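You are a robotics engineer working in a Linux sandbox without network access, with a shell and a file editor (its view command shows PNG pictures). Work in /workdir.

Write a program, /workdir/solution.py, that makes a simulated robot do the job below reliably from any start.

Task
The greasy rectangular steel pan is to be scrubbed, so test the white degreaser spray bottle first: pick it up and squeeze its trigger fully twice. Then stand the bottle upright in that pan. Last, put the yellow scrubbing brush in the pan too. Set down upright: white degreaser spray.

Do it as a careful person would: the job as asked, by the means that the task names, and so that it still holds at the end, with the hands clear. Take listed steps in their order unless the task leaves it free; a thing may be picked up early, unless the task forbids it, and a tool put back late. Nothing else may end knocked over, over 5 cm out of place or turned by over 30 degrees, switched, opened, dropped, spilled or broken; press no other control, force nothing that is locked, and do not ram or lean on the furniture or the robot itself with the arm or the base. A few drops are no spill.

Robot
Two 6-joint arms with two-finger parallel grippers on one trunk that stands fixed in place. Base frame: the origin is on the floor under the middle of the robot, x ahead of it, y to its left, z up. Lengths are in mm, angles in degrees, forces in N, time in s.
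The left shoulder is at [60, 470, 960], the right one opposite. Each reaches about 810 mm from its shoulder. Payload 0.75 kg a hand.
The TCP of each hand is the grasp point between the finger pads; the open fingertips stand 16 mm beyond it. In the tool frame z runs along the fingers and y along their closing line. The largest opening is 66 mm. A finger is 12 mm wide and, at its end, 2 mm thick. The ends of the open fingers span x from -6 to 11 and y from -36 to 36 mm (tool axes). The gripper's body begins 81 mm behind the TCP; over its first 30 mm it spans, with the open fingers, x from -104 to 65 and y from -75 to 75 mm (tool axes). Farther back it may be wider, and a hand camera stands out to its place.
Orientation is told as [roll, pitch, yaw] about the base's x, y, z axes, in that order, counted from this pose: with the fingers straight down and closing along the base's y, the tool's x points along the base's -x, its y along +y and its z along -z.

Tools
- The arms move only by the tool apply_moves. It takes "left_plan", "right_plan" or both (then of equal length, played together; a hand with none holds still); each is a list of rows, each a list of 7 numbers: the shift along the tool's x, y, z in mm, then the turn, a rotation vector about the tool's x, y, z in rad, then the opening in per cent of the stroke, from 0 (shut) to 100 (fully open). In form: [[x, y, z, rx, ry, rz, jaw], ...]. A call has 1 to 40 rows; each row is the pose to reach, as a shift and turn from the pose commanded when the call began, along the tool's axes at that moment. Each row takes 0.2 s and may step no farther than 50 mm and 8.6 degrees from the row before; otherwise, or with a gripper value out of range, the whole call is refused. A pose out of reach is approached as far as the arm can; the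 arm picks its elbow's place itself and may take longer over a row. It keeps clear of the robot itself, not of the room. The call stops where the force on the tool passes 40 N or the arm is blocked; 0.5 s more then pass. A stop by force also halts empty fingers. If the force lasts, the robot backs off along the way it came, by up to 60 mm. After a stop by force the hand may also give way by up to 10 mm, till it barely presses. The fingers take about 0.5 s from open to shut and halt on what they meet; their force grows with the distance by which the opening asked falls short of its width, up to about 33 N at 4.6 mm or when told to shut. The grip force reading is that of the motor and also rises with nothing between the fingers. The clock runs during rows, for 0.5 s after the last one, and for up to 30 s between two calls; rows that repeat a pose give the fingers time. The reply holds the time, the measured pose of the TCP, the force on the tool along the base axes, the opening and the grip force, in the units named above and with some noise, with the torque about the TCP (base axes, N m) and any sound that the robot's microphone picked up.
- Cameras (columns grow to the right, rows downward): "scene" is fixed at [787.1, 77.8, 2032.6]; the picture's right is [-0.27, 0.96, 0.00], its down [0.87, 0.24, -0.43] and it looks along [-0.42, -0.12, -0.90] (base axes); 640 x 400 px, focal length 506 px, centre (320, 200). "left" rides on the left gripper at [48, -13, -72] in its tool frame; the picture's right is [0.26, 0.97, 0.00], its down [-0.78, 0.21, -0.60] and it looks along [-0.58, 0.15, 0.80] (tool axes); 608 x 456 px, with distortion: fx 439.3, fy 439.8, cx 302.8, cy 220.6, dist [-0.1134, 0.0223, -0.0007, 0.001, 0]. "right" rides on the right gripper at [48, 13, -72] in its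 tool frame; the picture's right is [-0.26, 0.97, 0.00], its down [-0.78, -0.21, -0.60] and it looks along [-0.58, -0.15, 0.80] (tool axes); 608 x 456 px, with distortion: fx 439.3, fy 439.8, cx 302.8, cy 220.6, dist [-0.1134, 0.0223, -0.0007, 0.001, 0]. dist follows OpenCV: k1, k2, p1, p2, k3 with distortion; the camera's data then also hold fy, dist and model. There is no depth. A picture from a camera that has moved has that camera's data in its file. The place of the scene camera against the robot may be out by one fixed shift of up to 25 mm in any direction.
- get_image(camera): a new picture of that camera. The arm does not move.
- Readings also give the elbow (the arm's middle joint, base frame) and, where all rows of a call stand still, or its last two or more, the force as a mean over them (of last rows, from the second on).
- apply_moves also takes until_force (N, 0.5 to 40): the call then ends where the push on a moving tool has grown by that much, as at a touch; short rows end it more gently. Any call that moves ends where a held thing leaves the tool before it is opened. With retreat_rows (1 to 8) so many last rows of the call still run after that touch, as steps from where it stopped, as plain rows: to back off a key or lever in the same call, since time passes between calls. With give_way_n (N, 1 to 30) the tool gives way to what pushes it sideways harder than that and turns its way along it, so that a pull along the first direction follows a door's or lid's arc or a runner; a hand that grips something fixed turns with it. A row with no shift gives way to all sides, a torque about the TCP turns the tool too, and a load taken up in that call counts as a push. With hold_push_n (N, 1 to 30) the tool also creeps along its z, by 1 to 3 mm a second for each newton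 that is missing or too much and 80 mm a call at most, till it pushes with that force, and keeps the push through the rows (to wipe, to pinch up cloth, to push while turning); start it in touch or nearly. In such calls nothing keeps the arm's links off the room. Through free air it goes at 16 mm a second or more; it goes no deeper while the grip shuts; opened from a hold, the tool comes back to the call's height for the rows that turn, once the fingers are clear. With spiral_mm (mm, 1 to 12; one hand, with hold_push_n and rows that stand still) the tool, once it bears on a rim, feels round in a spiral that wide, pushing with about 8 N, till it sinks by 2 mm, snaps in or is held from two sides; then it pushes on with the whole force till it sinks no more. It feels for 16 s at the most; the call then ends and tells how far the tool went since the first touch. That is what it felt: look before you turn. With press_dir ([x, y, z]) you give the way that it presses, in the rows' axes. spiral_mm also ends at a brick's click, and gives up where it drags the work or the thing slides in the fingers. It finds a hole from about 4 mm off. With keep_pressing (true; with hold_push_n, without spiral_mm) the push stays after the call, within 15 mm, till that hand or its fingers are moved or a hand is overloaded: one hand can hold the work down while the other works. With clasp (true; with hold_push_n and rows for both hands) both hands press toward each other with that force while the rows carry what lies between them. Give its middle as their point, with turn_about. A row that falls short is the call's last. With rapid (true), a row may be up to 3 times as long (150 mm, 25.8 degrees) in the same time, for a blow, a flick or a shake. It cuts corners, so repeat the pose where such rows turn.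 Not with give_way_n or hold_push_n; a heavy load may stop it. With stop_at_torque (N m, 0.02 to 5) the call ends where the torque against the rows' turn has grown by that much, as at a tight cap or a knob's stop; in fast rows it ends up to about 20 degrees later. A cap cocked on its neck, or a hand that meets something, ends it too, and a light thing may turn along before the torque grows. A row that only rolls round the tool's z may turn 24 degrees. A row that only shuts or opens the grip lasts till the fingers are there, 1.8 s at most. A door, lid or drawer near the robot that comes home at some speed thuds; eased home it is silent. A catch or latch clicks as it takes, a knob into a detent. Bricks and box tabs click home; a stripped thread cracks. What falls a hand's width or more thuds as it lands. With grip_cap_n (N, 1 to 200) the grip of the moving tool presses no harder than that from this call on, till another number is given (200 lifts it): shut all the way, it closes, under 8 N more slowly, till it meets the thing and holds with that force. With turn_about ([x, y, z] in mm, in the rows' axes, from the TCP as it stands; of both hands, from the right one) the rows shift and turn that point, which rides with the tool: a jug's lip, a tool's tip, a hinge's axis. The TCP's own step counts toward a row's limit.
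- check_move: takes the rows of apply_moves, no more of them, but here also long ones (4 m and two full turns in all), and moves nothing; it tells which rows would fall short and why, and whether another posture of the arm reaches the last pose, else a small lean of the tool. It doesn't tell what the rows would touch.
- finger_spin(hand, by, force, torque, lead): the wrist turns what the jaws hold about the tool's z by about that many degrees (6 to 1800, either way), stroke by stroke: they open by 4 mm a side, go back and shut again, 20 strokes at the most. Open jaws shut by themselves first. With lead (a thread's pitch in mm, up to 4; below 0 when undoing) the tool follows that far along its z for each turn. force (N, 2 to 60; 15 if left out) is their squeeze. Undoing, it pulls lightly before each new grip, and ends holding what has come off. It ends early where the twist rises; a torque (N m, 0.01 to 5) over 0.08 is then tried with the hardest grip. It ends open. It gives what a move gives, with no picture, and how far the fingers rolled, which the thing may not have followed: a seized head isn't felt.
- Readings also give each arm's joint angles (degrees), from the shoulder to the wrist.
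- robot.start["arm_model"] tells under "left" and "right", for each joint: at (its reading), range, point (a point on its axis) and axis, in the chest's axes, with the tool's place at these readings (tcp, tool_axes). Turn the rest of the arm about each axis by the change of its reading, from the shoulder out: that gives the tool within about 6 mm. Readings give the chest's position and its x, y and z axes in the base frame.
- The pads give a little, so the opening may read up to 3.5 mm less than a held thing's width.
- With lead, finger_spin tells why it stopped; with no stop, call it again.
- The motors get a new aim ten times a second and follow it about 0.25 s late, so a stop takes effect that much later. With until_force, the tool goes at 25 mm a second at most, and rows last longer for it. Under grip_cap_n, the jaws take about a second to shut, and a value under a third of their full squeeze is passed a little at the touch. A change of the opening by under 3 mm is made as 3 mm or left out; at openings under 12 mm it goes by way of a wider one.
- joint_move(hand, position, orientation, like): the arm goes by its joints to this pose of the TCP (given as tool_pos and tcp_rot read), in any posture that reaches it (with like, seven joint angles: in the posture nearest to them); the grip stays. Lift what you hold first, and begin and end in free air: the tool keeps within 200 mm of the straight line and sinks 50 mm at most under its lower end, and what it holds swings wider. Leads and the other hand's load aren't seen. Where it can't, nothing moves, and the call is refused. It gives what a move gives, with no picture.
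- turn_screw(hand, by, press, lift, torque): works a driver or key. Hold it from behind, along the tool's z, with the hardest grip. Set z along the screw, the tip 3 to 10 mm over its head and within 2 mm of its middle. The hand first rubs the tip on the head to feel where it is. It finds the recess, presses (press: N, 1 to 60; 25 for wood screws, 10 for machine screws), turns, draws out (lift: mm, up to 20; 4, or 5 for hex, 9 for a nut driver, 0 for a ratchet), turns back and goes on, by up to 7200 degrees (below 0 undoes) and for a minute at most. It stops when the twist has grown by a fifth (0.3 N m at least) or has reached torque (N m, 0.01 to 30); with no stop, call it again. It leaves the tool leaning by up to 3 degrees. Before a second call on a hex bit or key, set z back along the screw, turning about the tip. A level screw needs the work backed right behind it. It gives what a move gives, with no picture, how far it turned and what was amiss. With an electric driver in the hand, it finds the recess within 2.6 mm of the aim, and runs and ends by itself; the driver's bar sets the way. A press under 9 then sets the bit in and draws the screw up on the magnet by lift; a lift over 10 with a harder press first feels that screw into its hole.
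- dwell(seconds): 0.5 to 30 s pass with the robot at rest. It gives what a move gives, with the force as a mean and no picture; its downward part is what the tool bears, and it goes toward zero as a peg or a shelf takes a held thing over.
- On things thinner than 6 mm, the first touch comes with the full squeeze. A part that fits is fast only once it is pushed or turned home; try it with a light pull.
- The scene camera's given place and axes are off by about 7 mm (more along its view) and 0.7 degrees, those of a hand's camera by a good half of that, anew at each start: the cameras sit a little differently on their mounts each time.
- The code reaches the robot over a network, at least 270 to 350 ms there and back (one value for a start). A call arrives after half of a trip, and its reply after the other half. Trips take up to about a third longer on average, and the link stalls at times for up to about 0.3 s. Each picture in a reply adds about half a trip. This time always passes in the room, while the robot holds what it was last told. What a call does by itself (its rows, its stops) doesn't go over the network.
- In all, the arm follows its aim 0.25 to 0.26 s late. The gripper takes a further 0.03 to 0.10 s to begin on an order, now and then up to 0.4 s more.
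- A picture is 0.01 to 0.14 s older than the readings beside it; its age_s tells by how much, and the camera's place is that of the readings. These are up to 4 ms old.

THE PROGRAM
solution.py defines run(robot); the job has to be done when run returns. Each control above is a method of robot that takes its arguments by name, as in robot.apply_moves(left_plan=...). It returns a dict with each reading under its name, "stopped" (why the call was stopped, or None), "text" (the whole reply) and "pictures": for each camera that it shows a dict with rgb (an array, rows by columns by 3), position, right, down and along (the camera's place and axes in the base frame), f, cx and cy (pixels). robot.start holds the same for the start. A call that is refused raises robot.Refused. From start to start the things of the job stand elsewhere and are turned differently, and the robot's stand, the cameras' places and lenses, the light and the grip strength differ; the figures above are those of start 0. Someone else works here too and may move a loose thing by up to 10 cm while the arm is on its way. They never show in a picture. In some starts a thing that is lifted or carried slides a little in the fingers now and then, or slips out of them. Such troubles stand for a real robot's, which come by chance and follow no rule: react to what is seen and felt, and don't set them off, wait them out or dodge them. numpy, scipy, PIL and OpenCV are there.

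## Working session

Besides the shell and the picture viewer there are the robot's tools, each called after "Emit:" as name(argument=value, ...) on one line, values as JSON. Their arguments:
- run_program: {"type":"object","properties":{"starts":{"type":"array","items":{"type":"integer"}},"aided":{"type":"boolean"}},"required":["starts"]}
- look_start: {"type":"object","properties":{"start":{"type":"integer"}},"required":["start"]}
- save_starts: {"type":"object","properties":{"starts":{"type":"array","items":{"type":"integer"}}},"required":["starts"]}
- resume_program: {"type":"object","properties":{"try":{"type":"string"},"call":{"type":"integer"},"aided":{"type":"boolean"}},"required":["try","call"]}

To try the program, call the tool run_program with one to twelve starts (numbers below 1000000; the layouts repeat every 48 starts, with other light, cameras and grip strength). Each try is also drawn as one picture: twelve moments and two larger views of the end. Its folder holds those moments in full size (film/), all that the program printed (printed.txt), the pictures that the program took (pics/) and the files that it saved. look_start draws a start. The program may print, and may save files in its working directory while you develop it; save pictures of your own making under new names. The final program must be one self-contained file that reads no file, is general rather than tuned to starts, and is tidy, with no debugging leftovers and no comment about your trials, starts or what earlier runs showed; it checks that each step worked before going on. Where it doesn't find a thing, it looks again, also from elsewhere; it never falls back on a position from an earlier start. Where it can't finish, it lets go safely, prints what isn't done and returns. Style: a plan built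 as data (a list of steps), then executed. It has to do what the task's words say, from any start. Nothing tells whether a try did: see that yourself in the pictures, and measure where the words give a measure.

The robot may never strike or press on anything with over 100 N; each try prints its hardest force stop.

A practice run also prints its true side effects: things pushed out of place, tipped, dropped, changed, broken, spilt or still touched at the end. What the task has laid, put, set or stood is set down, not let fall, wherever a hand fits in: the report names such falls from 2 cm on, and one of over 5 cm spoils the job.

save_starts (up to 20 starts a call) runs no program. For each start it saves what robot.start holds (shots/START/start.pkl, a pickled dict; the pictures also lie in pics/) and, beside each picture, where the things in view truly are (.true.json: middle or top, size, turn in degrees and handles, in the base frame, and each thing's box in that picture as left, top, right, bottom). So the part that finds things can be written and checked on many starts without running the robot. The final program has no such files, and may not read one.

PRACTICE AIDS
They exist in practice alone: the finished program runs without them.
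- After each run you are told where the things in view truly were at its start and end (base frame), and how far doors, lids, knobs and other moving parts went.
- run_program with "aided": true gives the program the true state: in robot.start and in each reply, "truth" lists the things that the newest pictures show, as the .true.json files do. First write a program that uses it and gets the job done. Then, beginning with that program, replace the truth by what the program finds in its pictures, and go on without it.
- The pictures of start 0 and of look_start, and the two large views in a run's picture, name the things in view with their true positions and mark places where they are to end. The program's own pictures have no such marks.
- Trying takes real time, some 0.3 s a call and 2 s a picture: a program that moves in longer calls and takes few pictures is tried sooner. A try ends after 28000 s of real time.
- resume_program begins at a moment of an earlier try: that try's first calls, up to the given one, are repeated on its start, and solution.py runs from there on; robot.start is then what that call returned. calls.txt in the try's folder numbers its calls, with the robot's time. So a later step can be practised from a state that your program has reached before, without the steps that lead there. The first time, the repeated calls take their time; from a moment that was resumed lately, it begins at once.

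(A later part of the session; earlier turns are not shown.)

```bash
cd /workdir/dev && cat src/i_skills.py
```

```text
# ---------------------------------------------------------------- skills

HELD_WIDTH = {"bottle": (27.0, 42.0), "brush": (19.0, 33.0)}
EASE_OFF = {"bottle": 0.0, "brush": 4.0}       # the hand aims this much higher, so as not to press when it opens
# The width of collar and trigger together in a full pull: the least, and the most by the angle that a picture shows.
LEAST_PULLED, MOST_PULLED = 44.0, {TRIGGER_STOP: 53.7, 20: 50.6, None: 52.2}
MOST_SLIDE = 14.0               # a bottle that has slid farther leaves no room for the other hand
LOOKOUTS = [np.array([waist, -25.0, elbow, 0, 120, 0]) for waist, elbow in ((45, 64), (20, 78), (60, 88))]


def upright(pose, about):
    """The pose without its tilt, turned about a point of the thing."""
    return turned(pose, righting(pose[:3, 2]), apply(pose, about))


class Skills:
    def __init__(self, rig, room):
        self.rig, self.room = rig, room

    # -- getting about

    def route(self, arm, goal):
        """The legs of a way to a posture, or None; the bottle stays upright on it."""
        if goal is None:
            return None
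        fields = [(Obstacles(self.room.solids(arm.hand) + [(TRUNK_SOLID, np.eye(4))]), 1.0),
                  (Obstacles(self.room.unseen(arm.hand)), 0.5)]
        return free_route(arm.hand, arm.posture, goal, fields, arm.cloud, arm.held == "bottle", 32 if arm.held else 50)

    def way_down(self, arm, pose):
        """The tool's poses from above a place for the held thing down to it."""
        goal = pose @ arm.grip
        if not self.room.over_pan(pose[:3, 3] - self.room.bias(arm.hand), PAN_BOTTOM):
            return [shifted(goal, LIFT * UP), goal]
        above = over_rim(arm.hand, arm.held, goal)
        return [short_of(arm.hand, above) if arm.held == "bottle" else above, above, goal]

    def can_carry(self, arm, pose):
        return self.route(arm, easiest_posture(arm.hand, pose @ arm.grip)) is not None

    def can_put(self, arm, pose):
        first, *further = self.way_down(arm, pose)
        legs = self.route(arm, easiest_posture(arm.hand, first))
        path = legs and arm.path_through(further, legs[-1][-1])
        return path is not None and distance(forward(arm.hand, path[-1])[0], further[-1]) < 12

    def legs_to(self, arm, goal):
        legs = self.route(arm, goal)
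        if legs is None:
            raise Setback(f"the {arm.hand} arm finds no free way")
        return legs

    def withdraw(self, arm):
        """Opens an empty hand and takes it back out the way it went in; low down, the fingers open only narrowly."""
        way, arm.way_out = arm.way_out, []
        if arm.jaw < 100:
            arm.set_jaw(NARROW_OPENING if arm.pose[2, 3] < COUNTER + OVER_RIM else FULL_OPENING, 3)
        while way and arm.path_through(way) is None:
            way.pop()
        if way:
            arm.move(*way, pace=12)
        if arm.jaw < 100:
            arm.set_jaw(FULL_OPENING)

    def travel(self, arm, goal):
        """Takes an empty hand to a posture."""
        self.withdraw(arm)
        if goal is None or np.abs(goal - arm.posture).max() > 3:
            for leg in self.legs_to(arm, goal):
                arm.swing(leg[-1])

    def park(self):
        """Takes the empty hands out to the sides, the one that is farther out first."""
        empty = [arm for arm in self.rig.arms.values() if not arm.held]
        for arm in empty:
            self.withdraw(arm)
        for arm in sorted(empty, key=lambda a: -SIDE[a.hand] * a.pose[1, 3]):
            self.travel(arm, PARKED)

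    def search_about(self):
        """Looks from several sides with the empty hands' cameras until no thing is missing."""
        for arm in self.rig.arms.values():
            for posture in LOOKOUTS:
                if self.room.missing() and not arm.held:
                    self.travel(arm, posture)
                    self.room.look_out(arm)
            self.park()

    @staticmethod
    def measure_slide(arm):
        """Notes how the bottle has slid in the fingers, down or toward the palm."""
        slope = collar_slope(arm.look(), arm.pose @ inverse(arm.fresh[0] if arm.fresh else arm.grip))
        if slope is not None:
            fresh_grip, fresh_slope = arm.fresh = arm.fresh or (arm.grip, slope)
            camera = (fresh_grip @ arm.mount)[:3, 3]
            down = (COLLAR - camera[2]) * max(1 - slope / fresh_slope, 0)
            inward = (np.hypot(*camera[:2]) - COLLAR_RADIUS) * max(1 - fresh_slope / slope, 0)
            grip = shifted(fresh_grip, down * UP + inward * unit(fresh_grip[:3, 2] * (1, 1, 0)))
            if distance(grip, arm.grip) > 5:
                arm.grip = grip

    @staticmethod
    def measure_pivot(arm):
        """Notes how the brush has turned in the fingers; gives whether it has."""
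        pose = pivoted_brush(arm.look(), arm.pose, arm.grip)
        if pose is not None:
            arm.grip = inverse(pose) @ arm.pose
        return pose is not None

    def keep_height(self, arm):
        """Looks how the load sits in the fingers, and lifts it by as much as it has sunk."""
        grip, height = arm.grip, arm.load_height
        (self.measure_slide if arm.held == "bottle" else self.measure_pivot)(arm)
        if arm.load_height < height - 3:
            arm.move(shifted(arm.pose, (height - arm.load_height) * UP), pace=10)
        if angle_between(grip, arm.grip) > 10:
            raise Setback(f"the {arm.held} has turned in the fingers")

    def carry(self, arm, goal):
        """Takes a laden hand to a pose."""
        arm.goal, arm.way_out = goal, []
        for leg in self.legs_to(arm, easiest_posture(arm.hand, goal)):
            arm.follow(leg, 18)
        arm.settle(goal, 4, 12)
        self.keep_height(arm)

    # -- coming close to a thing

    def sight_again(self, arm, name, expected, slack, all_round=False):
        """The thing's pose by the hand's camera; it looks a second time, more widely, before giving up."""
        for more in (0, 12):
            pose = self.room.sight(arm, name, expected, slack + more, all_round)
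            if pose is not None:
                return pose
        raise Setback(f"the {arm.hand} hand's camera doesn't see the {name}")

    def face(self, arm, name, stage, all_round=False):
        """Finds a thing from about a stage of the way to it, lines up on it and looks again; gives its pose."""
        expected, middle = self.room.pose(name, arm.hand), LOOK[name].middle
        rough = shifted(expected, apply(self.sight_again(arm, name, expected, 60), middle) - apply(expected, middle))
        if (path := arm.path_through([rough @ stage])) is not None:
            arm.follow(path, 20)
        pose = self.sight_again(arm, name, rough, 20, all_round)
        self.room.note_bias(arm.hand, name, pose)
        return pose

    def close_in(self, arm, name, pose, stages):
        """From the first stage on to the last, each time by a new look at the thing; gives its pose."""
        if distance(arm.pose, pose @ stages[0]) > 8:
            arm.move(pose @ stages[0], pace=8)
            pose = self.sight_again(arm, name, pose, 10)
        for k, stage in enumerate(stages[1:], 1):
            arm.way_out = [pose @ earlier for earlier in stages[k - 1::-1]]
            arm.move(pose @ stage, pace=max(5.0, 14.0 - 3 * k))
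            seen = self.sight_again(arm, name, pose, 10)
            if np.linalg.norm(apply(seen, LOOK[name].middle) - apply(pose, LOOK[name].middle)) > MOVED:
                raise Setback(f"the {name} has moved")
            pose = seen
        return pose

    # -- taking and setting down

    def pick(self, arm, name, grip):
        room, stages = self.room, APPROACH[name](grip)
        planned, arm.goal = room.poses[name], room.pose(name, arm.hand) @ grip
        self.travel(arm, easiest_posture(arm.hand, room.pose(name, arm.hand) @ stages[0]))
        room.survey()
        if name not in room.poses or distance(room.poses[name], planned) > MOVED:
            raise Setback(f"the {name} has been moved")
        pose = self.face(arm, name, stages[0], all_round=True)
        if abs(wrap(yaw_of(pose) - yaw_of(planned))) > 36:
            room.poses[name] = standing(*room.poses[name][:3, 3], yaw_of(pose))
            raise Setback(f"the {name} is turned otherwise than it seemed")
        if name == "brush" and Planner(room, arm.hand).around(name).gap(HAND_CLOUD, pose @ grip) < 14:
            arm.set_jaw(NARROW_OPENING)
        pose = self.close_in(arm, name, pose, stages)
        if distance(arm.pose, pose @ grip) > 3:
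            arm.move(pose @ grip, pace=5)
        room.note_bias(arm.hand, name, pose)
        arm.set_jaw(HELD_WIDTH[name][1], 1)
        arm.set_jaw(0, 3)
        if not HELD_WIDTH[name][0] < arm.opening < HELD_WIDTH[name][1]:
            raise Setback(f"the fingers missed the {name}")
        arm.grip = inverse(upright(pose, grip[:3, 3])) @ arm.pose
        arm.held, arm.fresh, arm.way_out = name, None, [shifted(arm.way_out[-1], 30 * UP)]
        high = room.in_pan(name) or name == "brush"
        del room.poses[name]
        self.keep_height(arm)
        arm.settle(over_rim(arm.hand, name, arm.pose) if high else shifted(arm.pose, LIFT * UP), 8, 10)
        self.keep_height(arm)

    def touch_down(self, arm, goal):
        """Lowers the load toward a pose of the tool until it sinks no more; gives how high above it that is."""
        top, stalls = arm.pose, 0
        height = top[2, 3] - goal[2, 3]
        while stalls < 2:
            above = arm.pose[2, 3] - goal[2, 3]
            if above < -35:
                raise Setback(f"the {arm.held} meets no ground")
            step = 6.0 if stalls or above < 36 else min(22.0, above - 24)
            aim = blend(goal, top, max(above - step, 0) / height)
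            arm.move(shifted(aim, min(above - step, 0) * UP), pace=8)
            stalls = stalls + 1 if above - (arm.pose[2, 3] - goal[2, 3]) < 0.35 * step else 0
        return arm.pose[2, 3] - goal[2, 3]

    def set_down(self, arm, pose):
        """From above a pose of the thing: lowers it till it stands, lets go and draws back."""
        room, name, top = self.room, arm.held, arm.pose
        early = self.touch_down(arm, pose @ arm.grip)
        if early > 45 or early > 15 and name == "brush" and self.measure_pivot(arm):
            arm.move(top, pace=10)
            raise Setback(f"the {name} met something on its way down")
        rest = arm.load_pose
        level = pose[2, 3] - room.bias(arm.hand)[2]
        room.poses[name] = standing(*(rest[:2, 3] - room.bias(arm.hand)[:2]), level, yaw_of(rest))
        arm.held = arm.goal = None
        arm.move(shifted(arm.pose, EASE_OFF[name] * UP))
        arm.set_jaw(HELD_WIDTH[name][1], 2)
        if name == "bottle":
            slide = arm.grip[2, 3] + early - WAIST
            if slide > MOST_SLIDE:
                arm.move(shifted(arm.pose, -slide * UP), pace=8)
            arm.way_out = waist_approach(arm.pose)[-2::-1]
        else:
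            arm.way_out = [shifted(arm.pose, 30 * UP), top]
        self.withdraw(arm)

    def free_spot(self, arm):
        """The handiest pose on the counter for a held thing, or None."""
        options = Planner(self.room, arm.hand).counter_options(arm)
        return next((pose for _, pose in options if self.can_put(arm, pose)), None)

    def put_on_counter(self, arm, pose):
        if pose is None:
            raise Setback(f"there is no free place on the counter for the {arm.held}")
        self.carry(arm, self.way_down(arm, pose)[0])
        if np.hypot(*(arm.load_pose - pose)[:2, 3]) > 2 * MOVED:
            raise Setback(f"the {arm.held} did not get to its place on the counter")
        self.set_down(arm, pose)

    def put_in_pan(self, arm, pose):
        """Holds the thing above its place, looks how it stands to the pan, and sets it down."""
        room, name = self.room, arm.held
        inside = inverse(room.pose("pan", arm.hand)) @ pose
        self.carry(arm, self.way_down(arm, pose)[0])
        for _ in range(3):
            room.check_over_pan(arm)
            pose = room.pose("pan", arm.hand) @ inside
            hover = over_rim(arm.hand, name, pose @ arm.grip)
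            off = distance(arm.pose, hover)
            if off > 2 * MOVED:
                raise Setback("the pan is not where it was")
            if off > 3:
                arm.settle(hover, 3, 10)
            if off < 10:
                break
        if distance(arm.pose, hover) > 16:
            raise Setback(f"the {name} did not get over its place in the pan")
        self.keep_height(arm)
        self.set_down(arm, pose)

    # -- the trigger

    def reach_for_trigger(self, arm, side):
        """Brings an empty hand up to the trigger of the bottle in the other hand; gives the bottle's pose."""
        stages = trigger_approach(side)[:-1]
        self.travel(arm, easiest_posture(arm.hand, self.room.pose("bottle", arm.hand) @ stages[0]))
        pose = self.close_in(arm, "bottle", self.face(arm, "bottle", stages[0]), stages)
        self.room.note_bias(arm.hand, "bottle", pose)
        return pose

    def pull_trigger(self, arm, side, pose, lower):
        """One stroke, from the hand's last stage and back to it; gives whether the trigger reached its stop."""
        *stages, seat = [shifted(stage, -lower * UP) for stage in (*trigger_approach(side), trigger_seat(side))]
        pose = self.close_in(arm, "bottle", pose, stages[-2:])
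        arm.way_out = [pose @ stage for stage in stages[::-1]]
        arm.move(pose @ seat, pace=5)
        arm.set_jaw(0, 5)
        width, view = arm.opening, arm.look()
        arm.set_jaw(FULL_OPENING, 3)
        arm.move(*arm.way_out[:2], pace=5)
        arm.way_out = arm.way_out[2:]
        return LEAST_PULLED < width < MOST_PULLED.get(trigger_pull(view, pose), 0)
```

```bash
cd /workdir/dev && cat src/j_job.py
```

```text
# ---------------------------------------------------------------- the job

class Job:
    """The steps' actions, and what has been achieved so far."""

    def __init__(self, robot):
        self.rig = Rig(robot)
        self.room = Room(self.rig)
        self.skills = Skills(self.rig, self.room)
        self.squeezes = 0
        self.bottle_taken = False
        self.bad_grip = False           # the trigger can't be worked with the bottle held as it is
        self.at_trigger = None          # while the free hand stands ready there: its side, and the pose that it sees
        self.begun = self.looked_over = False

    def holds(self, name):
        return self.rig.holding(name) is not None

    def begin(self):
        if any(arm.mount is None for arm in self.rig.arms.values()):
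            pictures = self.rig.robot.start["pictures"]
            for hand, arm in self.rig.arms.items():
                arm.calibrate(pictures[hand])
            self.room.survey(self.room.overview(pictures["scene"]))
        self.skills.park()
        self.room.poses.clear()
        self.begun = True

    def find_things(self):
        self.skills.park()
        self.room.survey()
        if self.room.missing():
            self.skills.search_about()
            self.room.survey()
        if self.room.missing():
            raise Setback("not seen: " + ", ".join(self.room.missing()))

    def take(self, hand, name, grip):
        if hand is None:
            raise Setback(f"no hand can reach the {name}")
        self.skills.travel(self.rig.arms[OTHER[hand]], PARKED)
        self.skills.pick(self.rig.arms[hand], name, grip)

    def take_bottle(self):
        poses = {hand: self.room.pose("bottle", hand) for hand in SIDE}
        _, hand, grip = Choices(self.room).bottle_grip(poses, self.squeezes < 2, 10 if self.bottle_taken else 0)
        self.take(hand, "bottle", grip)
        self.bottle_taken, self.bad_grip = True, False

    def regrips_bottle(self, choices, arm, cost):
        """Stands the bottle on the counter, to be taken anew, if going on in this grip costs more."""
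        if cost < choices.cost_anew(arm.lean):
            return False
        anew, pose = choices.bottle_stop(arm, self.squeezes < 2, partial(self.skills.can_put, arm))
        if cost < anew:
            return False
        self.skills.put_on_counter(arm, pose)
        return True

    def check_grip(self, holder):
        self.skills.measure_slide(holder)
        if holder.grip[2, 3] > WAIST + MOST_SLIDE:
            raise Setback("the bottle has slid in the fingers")

    def present_trigger(self):
        holder, choices = self.rig.holding("bottle"), Choices(self.room)
        cost, station, side = np.inf, None, None
        if not self.bad_grip and holder.grip[2, 3] <= WAIST + MOST_SLIDE:
            cost, station, side = choices.station(holder.hand, holder.lean, grip_bearing(holder.grip),
                                                  partial(self.skills.can_carry, holder))
        if not self.regrips_bottle(choices, holder, cost):
            self.skills.carry(holder, station @ holder.grip)
            self.check_grip(holder)
            self.at_trigger = side, self.skills.reach_for_trigger(self.rig.other(holder), side)

    def squeeze(self):
        holder = self.rig.holding("bottle")
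        arm = self.rig.other(holder)
        for lower in (0, 4):
            self.check_grip(holder)
            side, pose = self.at_trigger
            self.at_trigger = side, self.skills.sight_again(arm, "bottle", pose, 10)
            if self.skills.pull_trigger(arm, *self.at_trigger, lower):
                self.squeezes += 1
                return
        self.bad_grip = True
        raise Setback("the trigger does not go all the way")

    def stand_bottle(self):
        self.stand_back()
        if self.room.missing():
            return
        arm, choices = self.rig.holding("bottle"), Choices(self.room)
        self.skills.keep_height(arm)
        cost, pose = choices.with_brush_room(arm.hand, choices.planners[arm.hand].pan_options(arm),
                                             partial(self.skills.can_put, arm))
        if not self.regrips_bottle(choices, arm, cost):
            self.skills.put_in_pan(arm, pose)
            self.stand_back()

    def take_brush(self):
        choices = Choices(self.room)
        _, hand, dip = choices.brush_way(*self.room.poses["bottle"][:2, 3])
        if hand is None:
            raise Setback("no hand can bring the brush into the pan")
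        _, first, grip = choices.brush_fetch(hand, dip)
        self.take(first, "brush", grip)

    def lay_brush(self):
        """Lays the brush in the pan, or on the counter if it has to be taken anew for that."""
        arm = self.rig.holding("brush")
        end, dip = min(itertools.product((0, 180), HELD_DIPS), key=lambda g: angle_between(handle_grip(*g), arm.grip))
        _, pose, in_pan = Choices(self.room).brush_use(arm.hand, dip, self.room.poses["bottle"][:3, 3])
        if pose is None:
            self.skills.put_on_counter(arm, self.skills.free_spot(arm))
        else:
            pose = pose @ handle_grip(0, dip) @ inverse(handle_grip(end, dip))
            (self.skills.put_in_pan if in_pan else self.skills.put_on_counter)(arm, pose)

    def stand_back(self):
        """Takes the empty hands out of the way and looks how things stand."""
        self.at_trigger = None
        self.skills.park()
        self.room.survey()

    def look_over(self):
        self.stand_back()
        self.looked_over = bottle_stands(self) and self.room.in_pan("brush")

    def recover(self):
        for arm in self.rig.arms.values():
            if arm.goal is not None:
                arm.shunned, arm.goal = arm.shunned + [arm.goal], None
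        self.stand_back()
        for name in self.room.seen_by_hand:
            if name == "pan" or not self.room.in_pan(name):
                self.room.poses.pop(name, None)

    def give_up(self):
        """Sets down what is held, where there is room or else where it is, and takes the hands clear."""
        for arm in self.rig.arms.values():
            for _ in range(3):
                if arm.held:
                    with reported():
                        self.skills.put_on_counter(arm, self.skills.free_spot(arm))
                    arm.shunned += [arm.goal] * (arm.goal is not None)
            if arm.held:
                with reported():
                    self.skills.set_down(arm, Planner(self.room, arm.hand).spot_below(arm.load_pose))
        with reported():
            self.skills.park()


@dataclass(frozen=True)
class Step:
    words: str
    done: object        # tells from the job's state whether the step is behind it
    action: object


def bottle_stands(job):
    return job.squeezes >= 2 and job.room.in_pan("bottle")


PLAN = [
    Step("take the hands out of the view", lambda job: job.begun, Job.begin),
    Step("find the pan, the bottle and the brush", lambda job: not job.room.missing(), Job.find_things),
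    Step("pick up the bottle", lambda job: job.holds("bottle") or bottle_stands(job), Job.take_bottle),
    Step("bring the free hand to the trigger", lambda job: job.at_trigger or job.squeezes >= 2, Job.present_trigger),
    Step("squeeze the trigger fully", lambda job: job.squeezes >= 1, Job.squeeze),
    Step("squeeze the trigger fully again", lambda job: job.squeezes >= 2, Job.squeeze),
    Step("stand the bottle upright in the pan", bottle_stands, Job.stand_bottle),
    Step("pick up the brush", lambda job: job.holds("brush") or job.room.in_pan("brush"), Job.take_brush),
    Step("put the brush in the pan", lambda job: job.room.in_pan("brush"), Job.lay_brush),
    Step("take the hands clear and look the work over", lambda job: job.looked_over, Job.look_over),
]
MOST_ACTIONS, MOST_SETBACKS = 50, 8


@contextmanager
def reported(setbacks=None):
    """Prints whatever goes wrong, and adds it to a list; nothing may end the program with a thing in the air."""
    try:
        yield
    except Exception as setback:
        print(f"  setback: {setback if isinstance(setback, Setback) else repr(setback)}")
        if setbacks is not None:
            setbacks.append(setback)


def run(robot):
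    job, setbacks = Job(robot), []
    for _ in range(MOST_ACTIONS):
        step = next((step for step in PLAN if not step.done(job)), None)
        if step is None or len(setbacks) > MOST_SETBACKS:
            break
        print(step.words)
        before = len(setbacks)
        with reported(setbacks):
            step.action(job)
        if len(setbacks) > before:
            with reported():
                job.recover()
    undone = [step.words for step in PLAN if not step.done(job)]
    if undone:
        job.give_up()
        print("Not done:", "; ".join(undone))
    else:
        print("The job is done.")
```

```bash
cd /workdir/dev && cat src/f_robot.py src/e_space.py
```

```text
# ---------------------------------------------------------------- robot

# A soft joint hangs below its aim by SAG times the weight on it, and trails the aim in the sense
# of its last motion by STICK plus STICK_BY_WEIGHT times that weight. Moves aim ahead by as much.
MASSES = np.array([0.3, 0.5, 0.5])      # at the elbow, the wrist and the tool, kg
LOAD = {None: 0.0, "brush": 0.05, "bottle": 0.45}
SAG = np.array([0, 2.5, 1.1, 3.0, 3.0, 0])
STICK = np.array([0.12, 0.35, 0.4, 0.2, 0.25, 0.2])
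STICK_BY_WEIGHT = np.array([0, 1.2, 0.2, 0, 0, 0])
EMPTY_OPENING = 12.0
SWING = np.array([32, 25, 32, 60, 50, 60])      # the most that each joint turns in one joint_move


class Arm:
    def __init__(self, rig, hand):
        self.rig, self.hand = rig, hand
        self.jaw = 100.0
        self.held, self.grip = None, None       # what it holds, and the tool's pose in that thing's frame
        self.fresh = None                       # the grip and the collar's slope before the bottle could slide
        self.way_out = []                       # the poses that take the hand back out from a thing
        self.goal, self.shunned = None, []      # the pose that it last set out for, and those that ended badly
        self.sense = np.zeros(6)                # how each joint moved last, -1 to 1
        self.lead = self.lag(self.posture)      # how far the joints' aims are ahead of them
        self.mount = None                       # the camera's pose in the tool's frame

    def reading(self, name):
        return self.rig.readings[f"{self.hand}_{name}"]

    @property
    def pose(self):
        turn = Rotation.from_euler("xyz", self.reading("tcp_rot"), degrees=True).as_matrix()
        return pose_of(self.reading("tool_pos"), turn @ FINGERS_DOWN)

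    @property
    def posture(self):
        joints = np.delete(self.reading("joint angles"), 2)
        exact = nearest_posture(self.hand, self.pose, joints)
        return exact if exact is not None and np.abs(exact - joints).max() < 3 else joints

    @property
    def lean(self):
        return int(np.ceil(self.posture[1]))

    @property
    def opening(self):
        return self.reading("opening")

    @property
    def load_pose(self):
        return self.pose @ inverse(self.grip)

    @property
    def load_height(self):
        return apply(self.load_pose, CLOUD[self.held])[:, 2].min()

    @property
    def cloud(self):
        """Points of the hand and of what it holds, in the tool's frame."""
        if self.held is None:
            return HAND_CLOUD
        return np.concatenate([HAND_CLOUD, apply(inverse(self.grip), CLOUD[self.held])])

    def lag(self, posture):
        def energy(joints):
            tool, elbow, wrist = forward(self.hand, joints)
            return (MASSES @ (elbow[2], wrist[2], tool[2, 3]) + LOAD[self.held] * tool[2, 3]) / 1000

        level = energy(posture)
        weight = np.array([energy(posture + nudge) - level for nudge in np.degrees(1e-3) * np.eye(6)]) / 1e-3
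        return SAG * weight + self.sense * (STICK + STICK_BY_WEIGHT * np.abs(weight))

    def aim_for(self, posture, coming_from):
        """The pose to command so that the arm comes to rest in this posture."""
        self.sense = np.clip(self.sense + (posture - coming_from) / 0.15, -1, 1)
        if self.held == "bottle" and posture[1] < coming_from[1] + 1e-3 and overload(self.hand, posture) > 0:
            self.sense[1] = 0
        self.lead = self.lag(posture)
        return forward(self.hand, posture + self.lead)[0]

    def follow(self, path, pace):
        """Plays a path of postures smoothly, at up to `pace` mm a row."""
        path = np.array(path)
        places = np.array([forward(self.hand, posture)[0][:3, 3] for posture in path])
        effort = np.maximum(np.linalg.norm(np.diff(places, axis=0), axis=1) / pace,
                            np.abs(np.diff(path, axis=0)).max(1) / min(0.4 * pace, 5))
        effort = np.concatenate([[0], np.cumsum(effort + 1e-6)])
        share = np.linspace(0, 1, int(1.3 * effort[-1]) + 3)
        marks = effort[-1] * (share - 0.3 * np.sin(2 * np.pi * share) / (2 * np.pi))
        steps = np.stack([np.interp(marks, effort, joint) for joint in path.T], axis=1)
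        aims = [forward(self.hand, steps[0] + self.lead)[0]]
        early = path[0] - (path[min(2, len(path) - 1)] - path[0])
        for posture, before in zip(steps, [early, *steps]):
            aim, last = self.aim_for(posture, before), aims[-1]
            parts = int(max(distance(last, aim) / 30, angle_between(last, aim) / 7.5)) + 1
            aims += [blend(last, aim, (k + 1) / parts) for k in range(parts)]
        aims.append(aims[-1])
        for first in range(0, len(aims) - 1, 40):
            moves = [inverse(aims[first]) @ aim for aim in aims[first + 1:first + 41]]
            rows = [[*move[:3, 3].tolist(), *turn_vector(move[:3, :3]).tolist(), self.jaw] for move in moves]
            if "out of reach" in self.rig.call("apply_moves", **{f"{self.hand}_plan": rows})["text"]:
                if distance(self.pose, forward(self.hand, path[-1])[0]) < 12:
                    return
                self.sense = np.zeros(6)
                self.lead = self.lag(self.posture)
                raise Setback(f"the {self.hand} arm fell short of its way")

    def path_through(self, goals, start=None):
        """The postures that take the tool straight from pose to pose, or None."""
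        path = [self.posture if start is None else start]
        for goal in goals:
            leg = line_path(self.hand, path[-1], goal)
            if leg and self.held == "bottle":
                leg = eased(self.hand, leg)
            if leg is None:
                return None
            path += leg[1:]
        return path

    def move(self, *goals, pace=20.0):
        """Takes the tool straight from pose to pose; gives the pose where it is to come to rest."""
        path = self.path_through(goals)
        if path is None:
            raise Setback(f"a pose is out of the {self.hand} arm's reach")
        self.follow(path, pace)
        return forward(self.hand, path[-1])[0]

    def settle(self, goal, within, pace=20.0):
        """Moves to a pose, and again while the joints' friction leaves the tool too far from it."""
        for _ in range(3):
            if distance(self.move(goal, pace=pace), self.pose) <= within:
                break

    def swing(self, goal):
        """Goes by the joints to a posture, in steps too short for the robot to choose another way."""
        start = self.posture
        for posture in np.linspace(start, goal, int((np.abs(goal - start) / SWING).max()) + 2)[1:]:
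            sense, lead = self.sense, self.lead
            aim = self.aim_for(posture, self.posture)
            with warnings.catch_warnings(action="ignore"):
                angles = Rotation.from_matrix(aim[:3, :3] @ FINGERS_DOWN).as_euler("xyz", degrees=True)
            try:
                self.rig.call("joint_move", hand=self.hand, position=aim[:3, 3].tolist(),
                              orientation=angles.tolist(), like=np.insert(posture, 2, 0).tolist())
            except Refusal:
                self.sense, self.lead = sense, lead
                self.follow(joint_path(self.hand, self.posture, posture), 20)

    def set_jaw(self, opening, rows=2):
        """Opens or shuts the fingers (opening in mm) and gives the reply."""
        self.jaw = float(np.clip(100 * opening / FULL_OPENING, 0, 100))
        return self.rig.call("apply_moves", **{f"{self.hand}_plan": [[0, 0, 0, 0, 0, 0, self.jaw]] * rows})

    def calibrate(self, picture):
        """Finds how the camera really sits from where the open fingers show in its picture."""
        view = View(picture, inverse(self.pose) @ View.camera_of(picture))
        axes = view.camera[:3, :3]
        _, pose, shift = view.search(FINGERS, [pose_of(d * axes[:, 2]) for d in range(-12, 13, 4)], 40, 2)[0]
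        guess = shifted(pose, axes[:, :2] @ shift * 100 / view.f)
        fingers = view.fit(FINGERS, guess, np.array([8, 8, 8, 0.3, 0.3, 0.3]), (12, 8, 8, 5, 3, 3))
        self.mount = inverse(fingers.pose) @ view.camera
        return fingers.score

    def look(self):
        picture = self.rig.picture(self.hand)
        view = View(picture, self.pose @ self.mount)
        view.hide(finger_parts(self.opening), self.pose, 8)
        return view


class Rig:
    """The robot with its newest readings."""

    def __init__(self, robot):
        self.robot, self.readings = robot, dict(robot.start)
        self.arms = {hand: Arm(self, hand) for hand in SIDE}

    def call(self, name, **arguments):
        try:
            reply = getattr(self.robot, name)(**arguments)
        except self.robot.Refused as refusal:
            raise Refusal(f"a move was refused: {refusal}") from None
        self.readings.update(reply)
        for hand, arm in self.arms.items():
            if reply.get("stopped") and (f"{hand}_plan" in arguments or arguments.get("hand") == hand):
                arm.lead = np.zeros(6)      # a stop sets the aim back to where the arm is
        for arm in self.arms.values():
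            if arm.held and arm.opening < EMPTY_OPENING:
                lost, arm.held = arm.held, None
                raise Setback(f"the {lost} slipped out of the {arm.hand} hand")
        if reply.get("stopped"):
            raise Setback(f"a move was stopped: {reply['stopped']}")
        return reply

    def picture(self, camera):
        return self.call("get_image", camera=camera)["pictures"][camera]

    def other(self, arm):
        return self.arms[OTHER[arm.hand]]

    def holding(self, name):
        return next((arm for arm in self.arms.values() if arm.held == name), None)


# ---------------------------------------------------------------- clearance
# A solid is a list of boxes (low corner, high corner, radius added all round). What moves is
# checked as a cloud of points against such boxes.

BOTTLE_SOLID = [((0, 0, 10), (0, 0, 140), BOTTLE_RADIUS), ((0, 0, 140), (0, 0, 265), 19),
                ((-35, -10, 272), (55, 10, BOTTLE_HEIGHT), 0), ((30, -5, 237), (55, 5, 290), 0)]
BRUSH_SOLID = [((-62, -12, 0), (62, 12, 15), 20), ((-62, -5, 33), (55, 5, BRUSH_HEIGHT - 9), 9)]
PAN_SOLID = [box for low, high, inside in ((0, 50, PAN_BOTTOM + 3), (50, PAN_HEIGHT, PAN_MOUTH - 3))
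             for s in (-1, 1) for box in (
                 ((s * inside[0], 10 - PAN_OUTSIDE[1], low), (s * PAN_OUTSIDE[0], PAN_OUTSIDE[1] - 10, high), 0),
                 ((10 - PAN_OUTSIDE[0], s * inside[1], low), (PAN_OUTSIDE[0] - 10, s * PAN_OUTSIDE[1], high), 0))]
SOLID = {"bottle": BOTTLE_SOLID, "brush": BRUSH_SOLID, "pan": PAN_SOLID}
LOOK = {"bottle": BOTTLE, "brush": BRUSH, "pan": PAN}
GRIPPER_SOLID = [((-38, -77, -110), (25, 77, -70), 0), ((-118, -25, -150), (-38, 25, -88), 0),
                 ((25, -32, -105), (68, 32, -68), 0), ((-42, -42, -215), (38, 42, -110), 0)]
TRUNK_SOLID = [((-150, -110, 0), (40, 110, 1500), 0), ((-100, -350, 0), (80, 350, 930), 0)]
LINK_RADIUS = 45.0


def finger_solid(opening):
    return [((-half, side * opening / 2, back), (half, side * (opening / 2 + thick), front), 0) for side in (-1, 1)
            for back, front, half, thick in ((-8, 16, 9, 8), (-38, -8, 18, 20), (-70, -38, 27, 30))]


def corners_of(low, high, radius=0):
    low, high = np.minimum(low, high) - radius, np.maximum(low, high) + radius
    return np.array(list(itertools.product(*zip(low, high))), float)


def cloud_of(solid, spacing=32):
    """Points along the edges of a solid's boxes."""
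    points = []
    for low, high, _ in solid:
        marks = [np.linspace(a, b, int(abs(b - a) // spacing) + 2) for a, b in zip(low, high)]
        points += [p for p in itertools.product(*marks) if sum(v in ends for v, *ends in zip(p, low, high)) >= 2]
    return np.array(points, float)


NARROW_OPENING = 45.0       # enough for the brush's handle, where room is short
HAND_CLOUD, NARROW_CLOUD = (cloud_of(GRIPPER_SOLID + finger_solid(width)) for width in (FULL_OPENING, NARROW_OPENING))
CLOUD = {"bottle": np.concatenate([lathe((0, 42), (50, 42), (100, 42), (146, 42), (191, 20))[::2],
                                   *BOTTLE_HEAD, *TRIGGER]),
         "brush": slab((0, 16, 33), (-81, 16), (-74, 24), (-40, 27), (0, 29), (42, 32), (70, 17), (82, 4))}


def link_pose(start, end):
    """A frame at `start` whose x runs to `end`."""
    along = end - start
    rise = np.degrees(np.arctan2(along[2], np.hypot(*along[:2])))
    return pose_of(start, spin("z", heading(along)) @ spin("y", -rise))


def arm_solids(hand, posture, opening):
    """An arm as a list of (solid, pose)."""
    tool, elbow, wrist = forward(hand, posture)
    return [(GRIPPER_SOLID + finger_solid(opening), tool),
            ([((0, 0, 0), (FOREARM, 0, 0), LINK_RADIUS)], link_pose(elbow, wrist)),
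            ([((0, 0, 0), (UPPER_ARM, 0, 0), LINK_RADIUS)], link_pose(shoulder(hand), elbow))]


class Obstacles:
    def __init__(self, solids):
        boxes = [(pose, np.array(low, float), np.array(high, float), radius)
                 for solid, pose in solids for low, high, radius in solid]
        self.axes = np.array([pose[:3, :3] for pose, _, _, _ in boxes])
        self.middles = np.array([apply(pose, (low + high) / 2) for pose, low, high, _ in boxes])[:, None]
        self.halves = np.array([abs(high - low) / 2 for _, low, high, _ in boxes])[:, None]
        self.radii = np.array([radius for _, _, _, radius in boxes])[:, None]

    def gaps(self, points):
        """For each point, how far it is from the nearest box; below zero inside one."""
        beyond = np.abs((points - self.middles) @ self.axes) - self.halves
        outside = np.linalg.norm(np.maximum(beyond, 0), axis=2)
        return (outside + np.minimum(beyond.max(2), 0) - self.radii).min(0)

    def gap(self, cloud, pose):
        return self.gaps(apply(pose, cloud)).min()

    def arm_gap(self, hand, posture, cloud=HAND_CLOUD):
        tool, elbow, wrist = forward(hand, posture)
        forearm = np.linspace(elbow, wrist, 7)
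        gaps = self.gaps(np.concatenate([forearm, apply(tool, cloud)]))
        return min(gaps[:7].min() - LINK_RADIUS, gaps[7:].min())


def joint_path(hand, start, goal):
    """The postures on the way when all joints turn evenly from one posture to another."""
    return list(np.linspace(start, goal, int(np.abs(goal - start).max() // 3) + 2))


def joins(a, b):
    """Whether the postures of two nearby poses join up; a straight wrist's two rolls may turn against each other."""
    return np.abs(a - b).max() < 60 or max(abs(a[4]), abs(b[4])) < 5 and abs((a - b)[3] + (a - b)[5]) < 20


def line_path(hand, start, goal):
    """The postures that take the tool straight from a posture to a pose; None if out of reach."""
    origin, path = forward(hand, start)[0], [start]
    count = int(max(distance(origin, goal) / 10, angle_between(origin, goal) / 2)) + 1
    for share in np.arange(1, count + 1) / count:
        posture = nearest_posture(hand, blend(origin, goal, share), path[-1])
        if posture is None or not joins(posture, path[-1]):
            return None
        path.append(posture)
    return path


def eased(hand, path):
    """A path as an arm with the bottle can go it: where the shoulder can't draw back, the elbow keeps the height."""
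    result = path[:1]
    for posture in path[1:]:
        steps = [leaning(hand, posture, lean) for lean in np.arange(result[-1][1], posture[1], -2)]
        if any(step is None for step in steps):
            return None
        if steps and overload(hand, steps[0]) > 0:
            result.append(steps[0])
        else:
            result += (steps if len(steps) > 1 else []) + [posture]
    return result if all(joins(*pair) for pair in itertools.pairwise(result)) else None


def level_path(hand, start, goal):
    """Like joint_path, but for an arm with the bottle, which stays upright; None where it can't."""
    first, last = forward(hand, start)[0], forward(hand, goal)[0]
    count = int(max(np.abs(goal - start)[:3].max(), angle_between(first, last)) / 1.5) + 1
    path = [start]
    for share in np.arange(1, count + 1) / count:
        posture = posture_with(hand, (start + share * (goal - start))[:3], blend(first, last, share)[:3, :3], path[-1])
        if posture is None or not joins(posture, path[-1]):
            return None
        path.append(posture)
    return eased(hand, path)


def stops_near(hand, posture, most_lean):
    """Postures that have the tool above, or above and behind, where a posture has it."""
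    tool = forward(hand, posture)[0]
    stops = [nearest_posture(hand, shifted(backed(tool, back), up * UP), posture)
             for up, back in ((50, 0), (100, 0), (60, 80), (200, 60), (200, 160))]
    stops = [leaning(hand, stop, most_lean) if stop is not None and stop[1] > most_lean else stop for stop in stops]
    return [stop for stop in stops if stop is not None]


def swung(hand, start, goal):
    """The posture, if any, that has the goal's waist and tool axes with the start's shoulder and elbow."""
    posture = posture_with(hand, (goal[0], *start[1:3]), forward(hand, goal)[0][:3, :3], goal)
    return [] if posture is None else [posture]


def detours_near(posture):
    """Postures that have the arm drawn in, raised or swung aside from a posture."""
    shapes = PARKED[1:], (-8, 50, 0, 110, posture[5]), (posture[1] - 12, posture[2] + 12, *posture[3:])
    return [np.array([posture[0] + aside, *shape]) for aside in (0, -18, 18) for shape in shapes]


def free_route(hand, start, goal, fields, cloud, level, roomy):
    """The legs of a way between two postures that keeps about `roomy` mm from all obstacles, or None.

    `fields` lists obstacles with how sure they are. Near its ends the way may be as close to them as these are."""
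    ends = [(forward(hand, posture)[0], [field.arm_gap(hand, posture, cloud) for field, _ in fields])
            for posture in (start, goal)]

    def narrowness(leg):
        worst = 0.0
        for posture in leg[len(leg) // 2:] + leg[:len(leg) // 2]:
            tool = forward(hand, posture)[0]
            for k, (field, sureness) in enumerate(fields):
                wanted = min(roomy, *(gaps[k] - 4 + 0.15 * distance(tool, end) for end, gaps in ends))
                worst = max(worst, sureness * (wanted - field.arm_gap(hand, posture, cloud)))
            if worst > 0.7 * roomy:
                return np.inf
        return 12 * max(worst - 2, 0)

    def awkwardness(leg):
        """Following a line, a nearly straight wrist has to whirl about."""
        return 2 * sum(abs(b[3] - a[3]) + 2 for a, b in itertools.pairwise(leg) if abs(b[4]) < 6) if level else 0

    def length(a, b):
        return np.linalg.norm((a - b) * (1, 1, 1, 0.4, 0.4, 0.4))

    most_lean = max(farthest_lean(hand, goal) - 0.5, start[1]) if level else np.inf
    stops = [goal] + stops_near(hand, start, most_lean) + stops_near(hand, goal, most_lean)
    stops += swung(hand, start, goal) if level else detours_near(start) + detours_near(goal)
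    # A* over the stops; a leg is worked out only when its turn comes, and then queued again with its extra costs.
    order, reached = itertools.count(), set()
    queue = [(0.0, next(order), 0.0, -1, [[start]], True)]
    while queue:
        bound, _, cost, stop, legs, checked = heapq.heappop(queue)
        if stop in reached:
            continue
        if not checked:
            leg = (level_path if level else joint_path)(hand, legs[-1][-1], stops[stop])
            extra = np.inf if leg is None else narrowness(leg) + awkwardness(leg)
            if extra < np.inf:
                heapq.heappush(queue, (bound + extra, next(order), cost + extra, stop, legs + [leg], True))
        elif stop == 0:
            return legs[1:]
        else:
            reached.add(stop)
            for k, posture in enumerate(stops):
                further = cost + 15 + length(legs[-1][-1], posture)
                heapq.heappush(queue, (further + length(posture, goal), next(order), further, k, legs, False))
    return None
```

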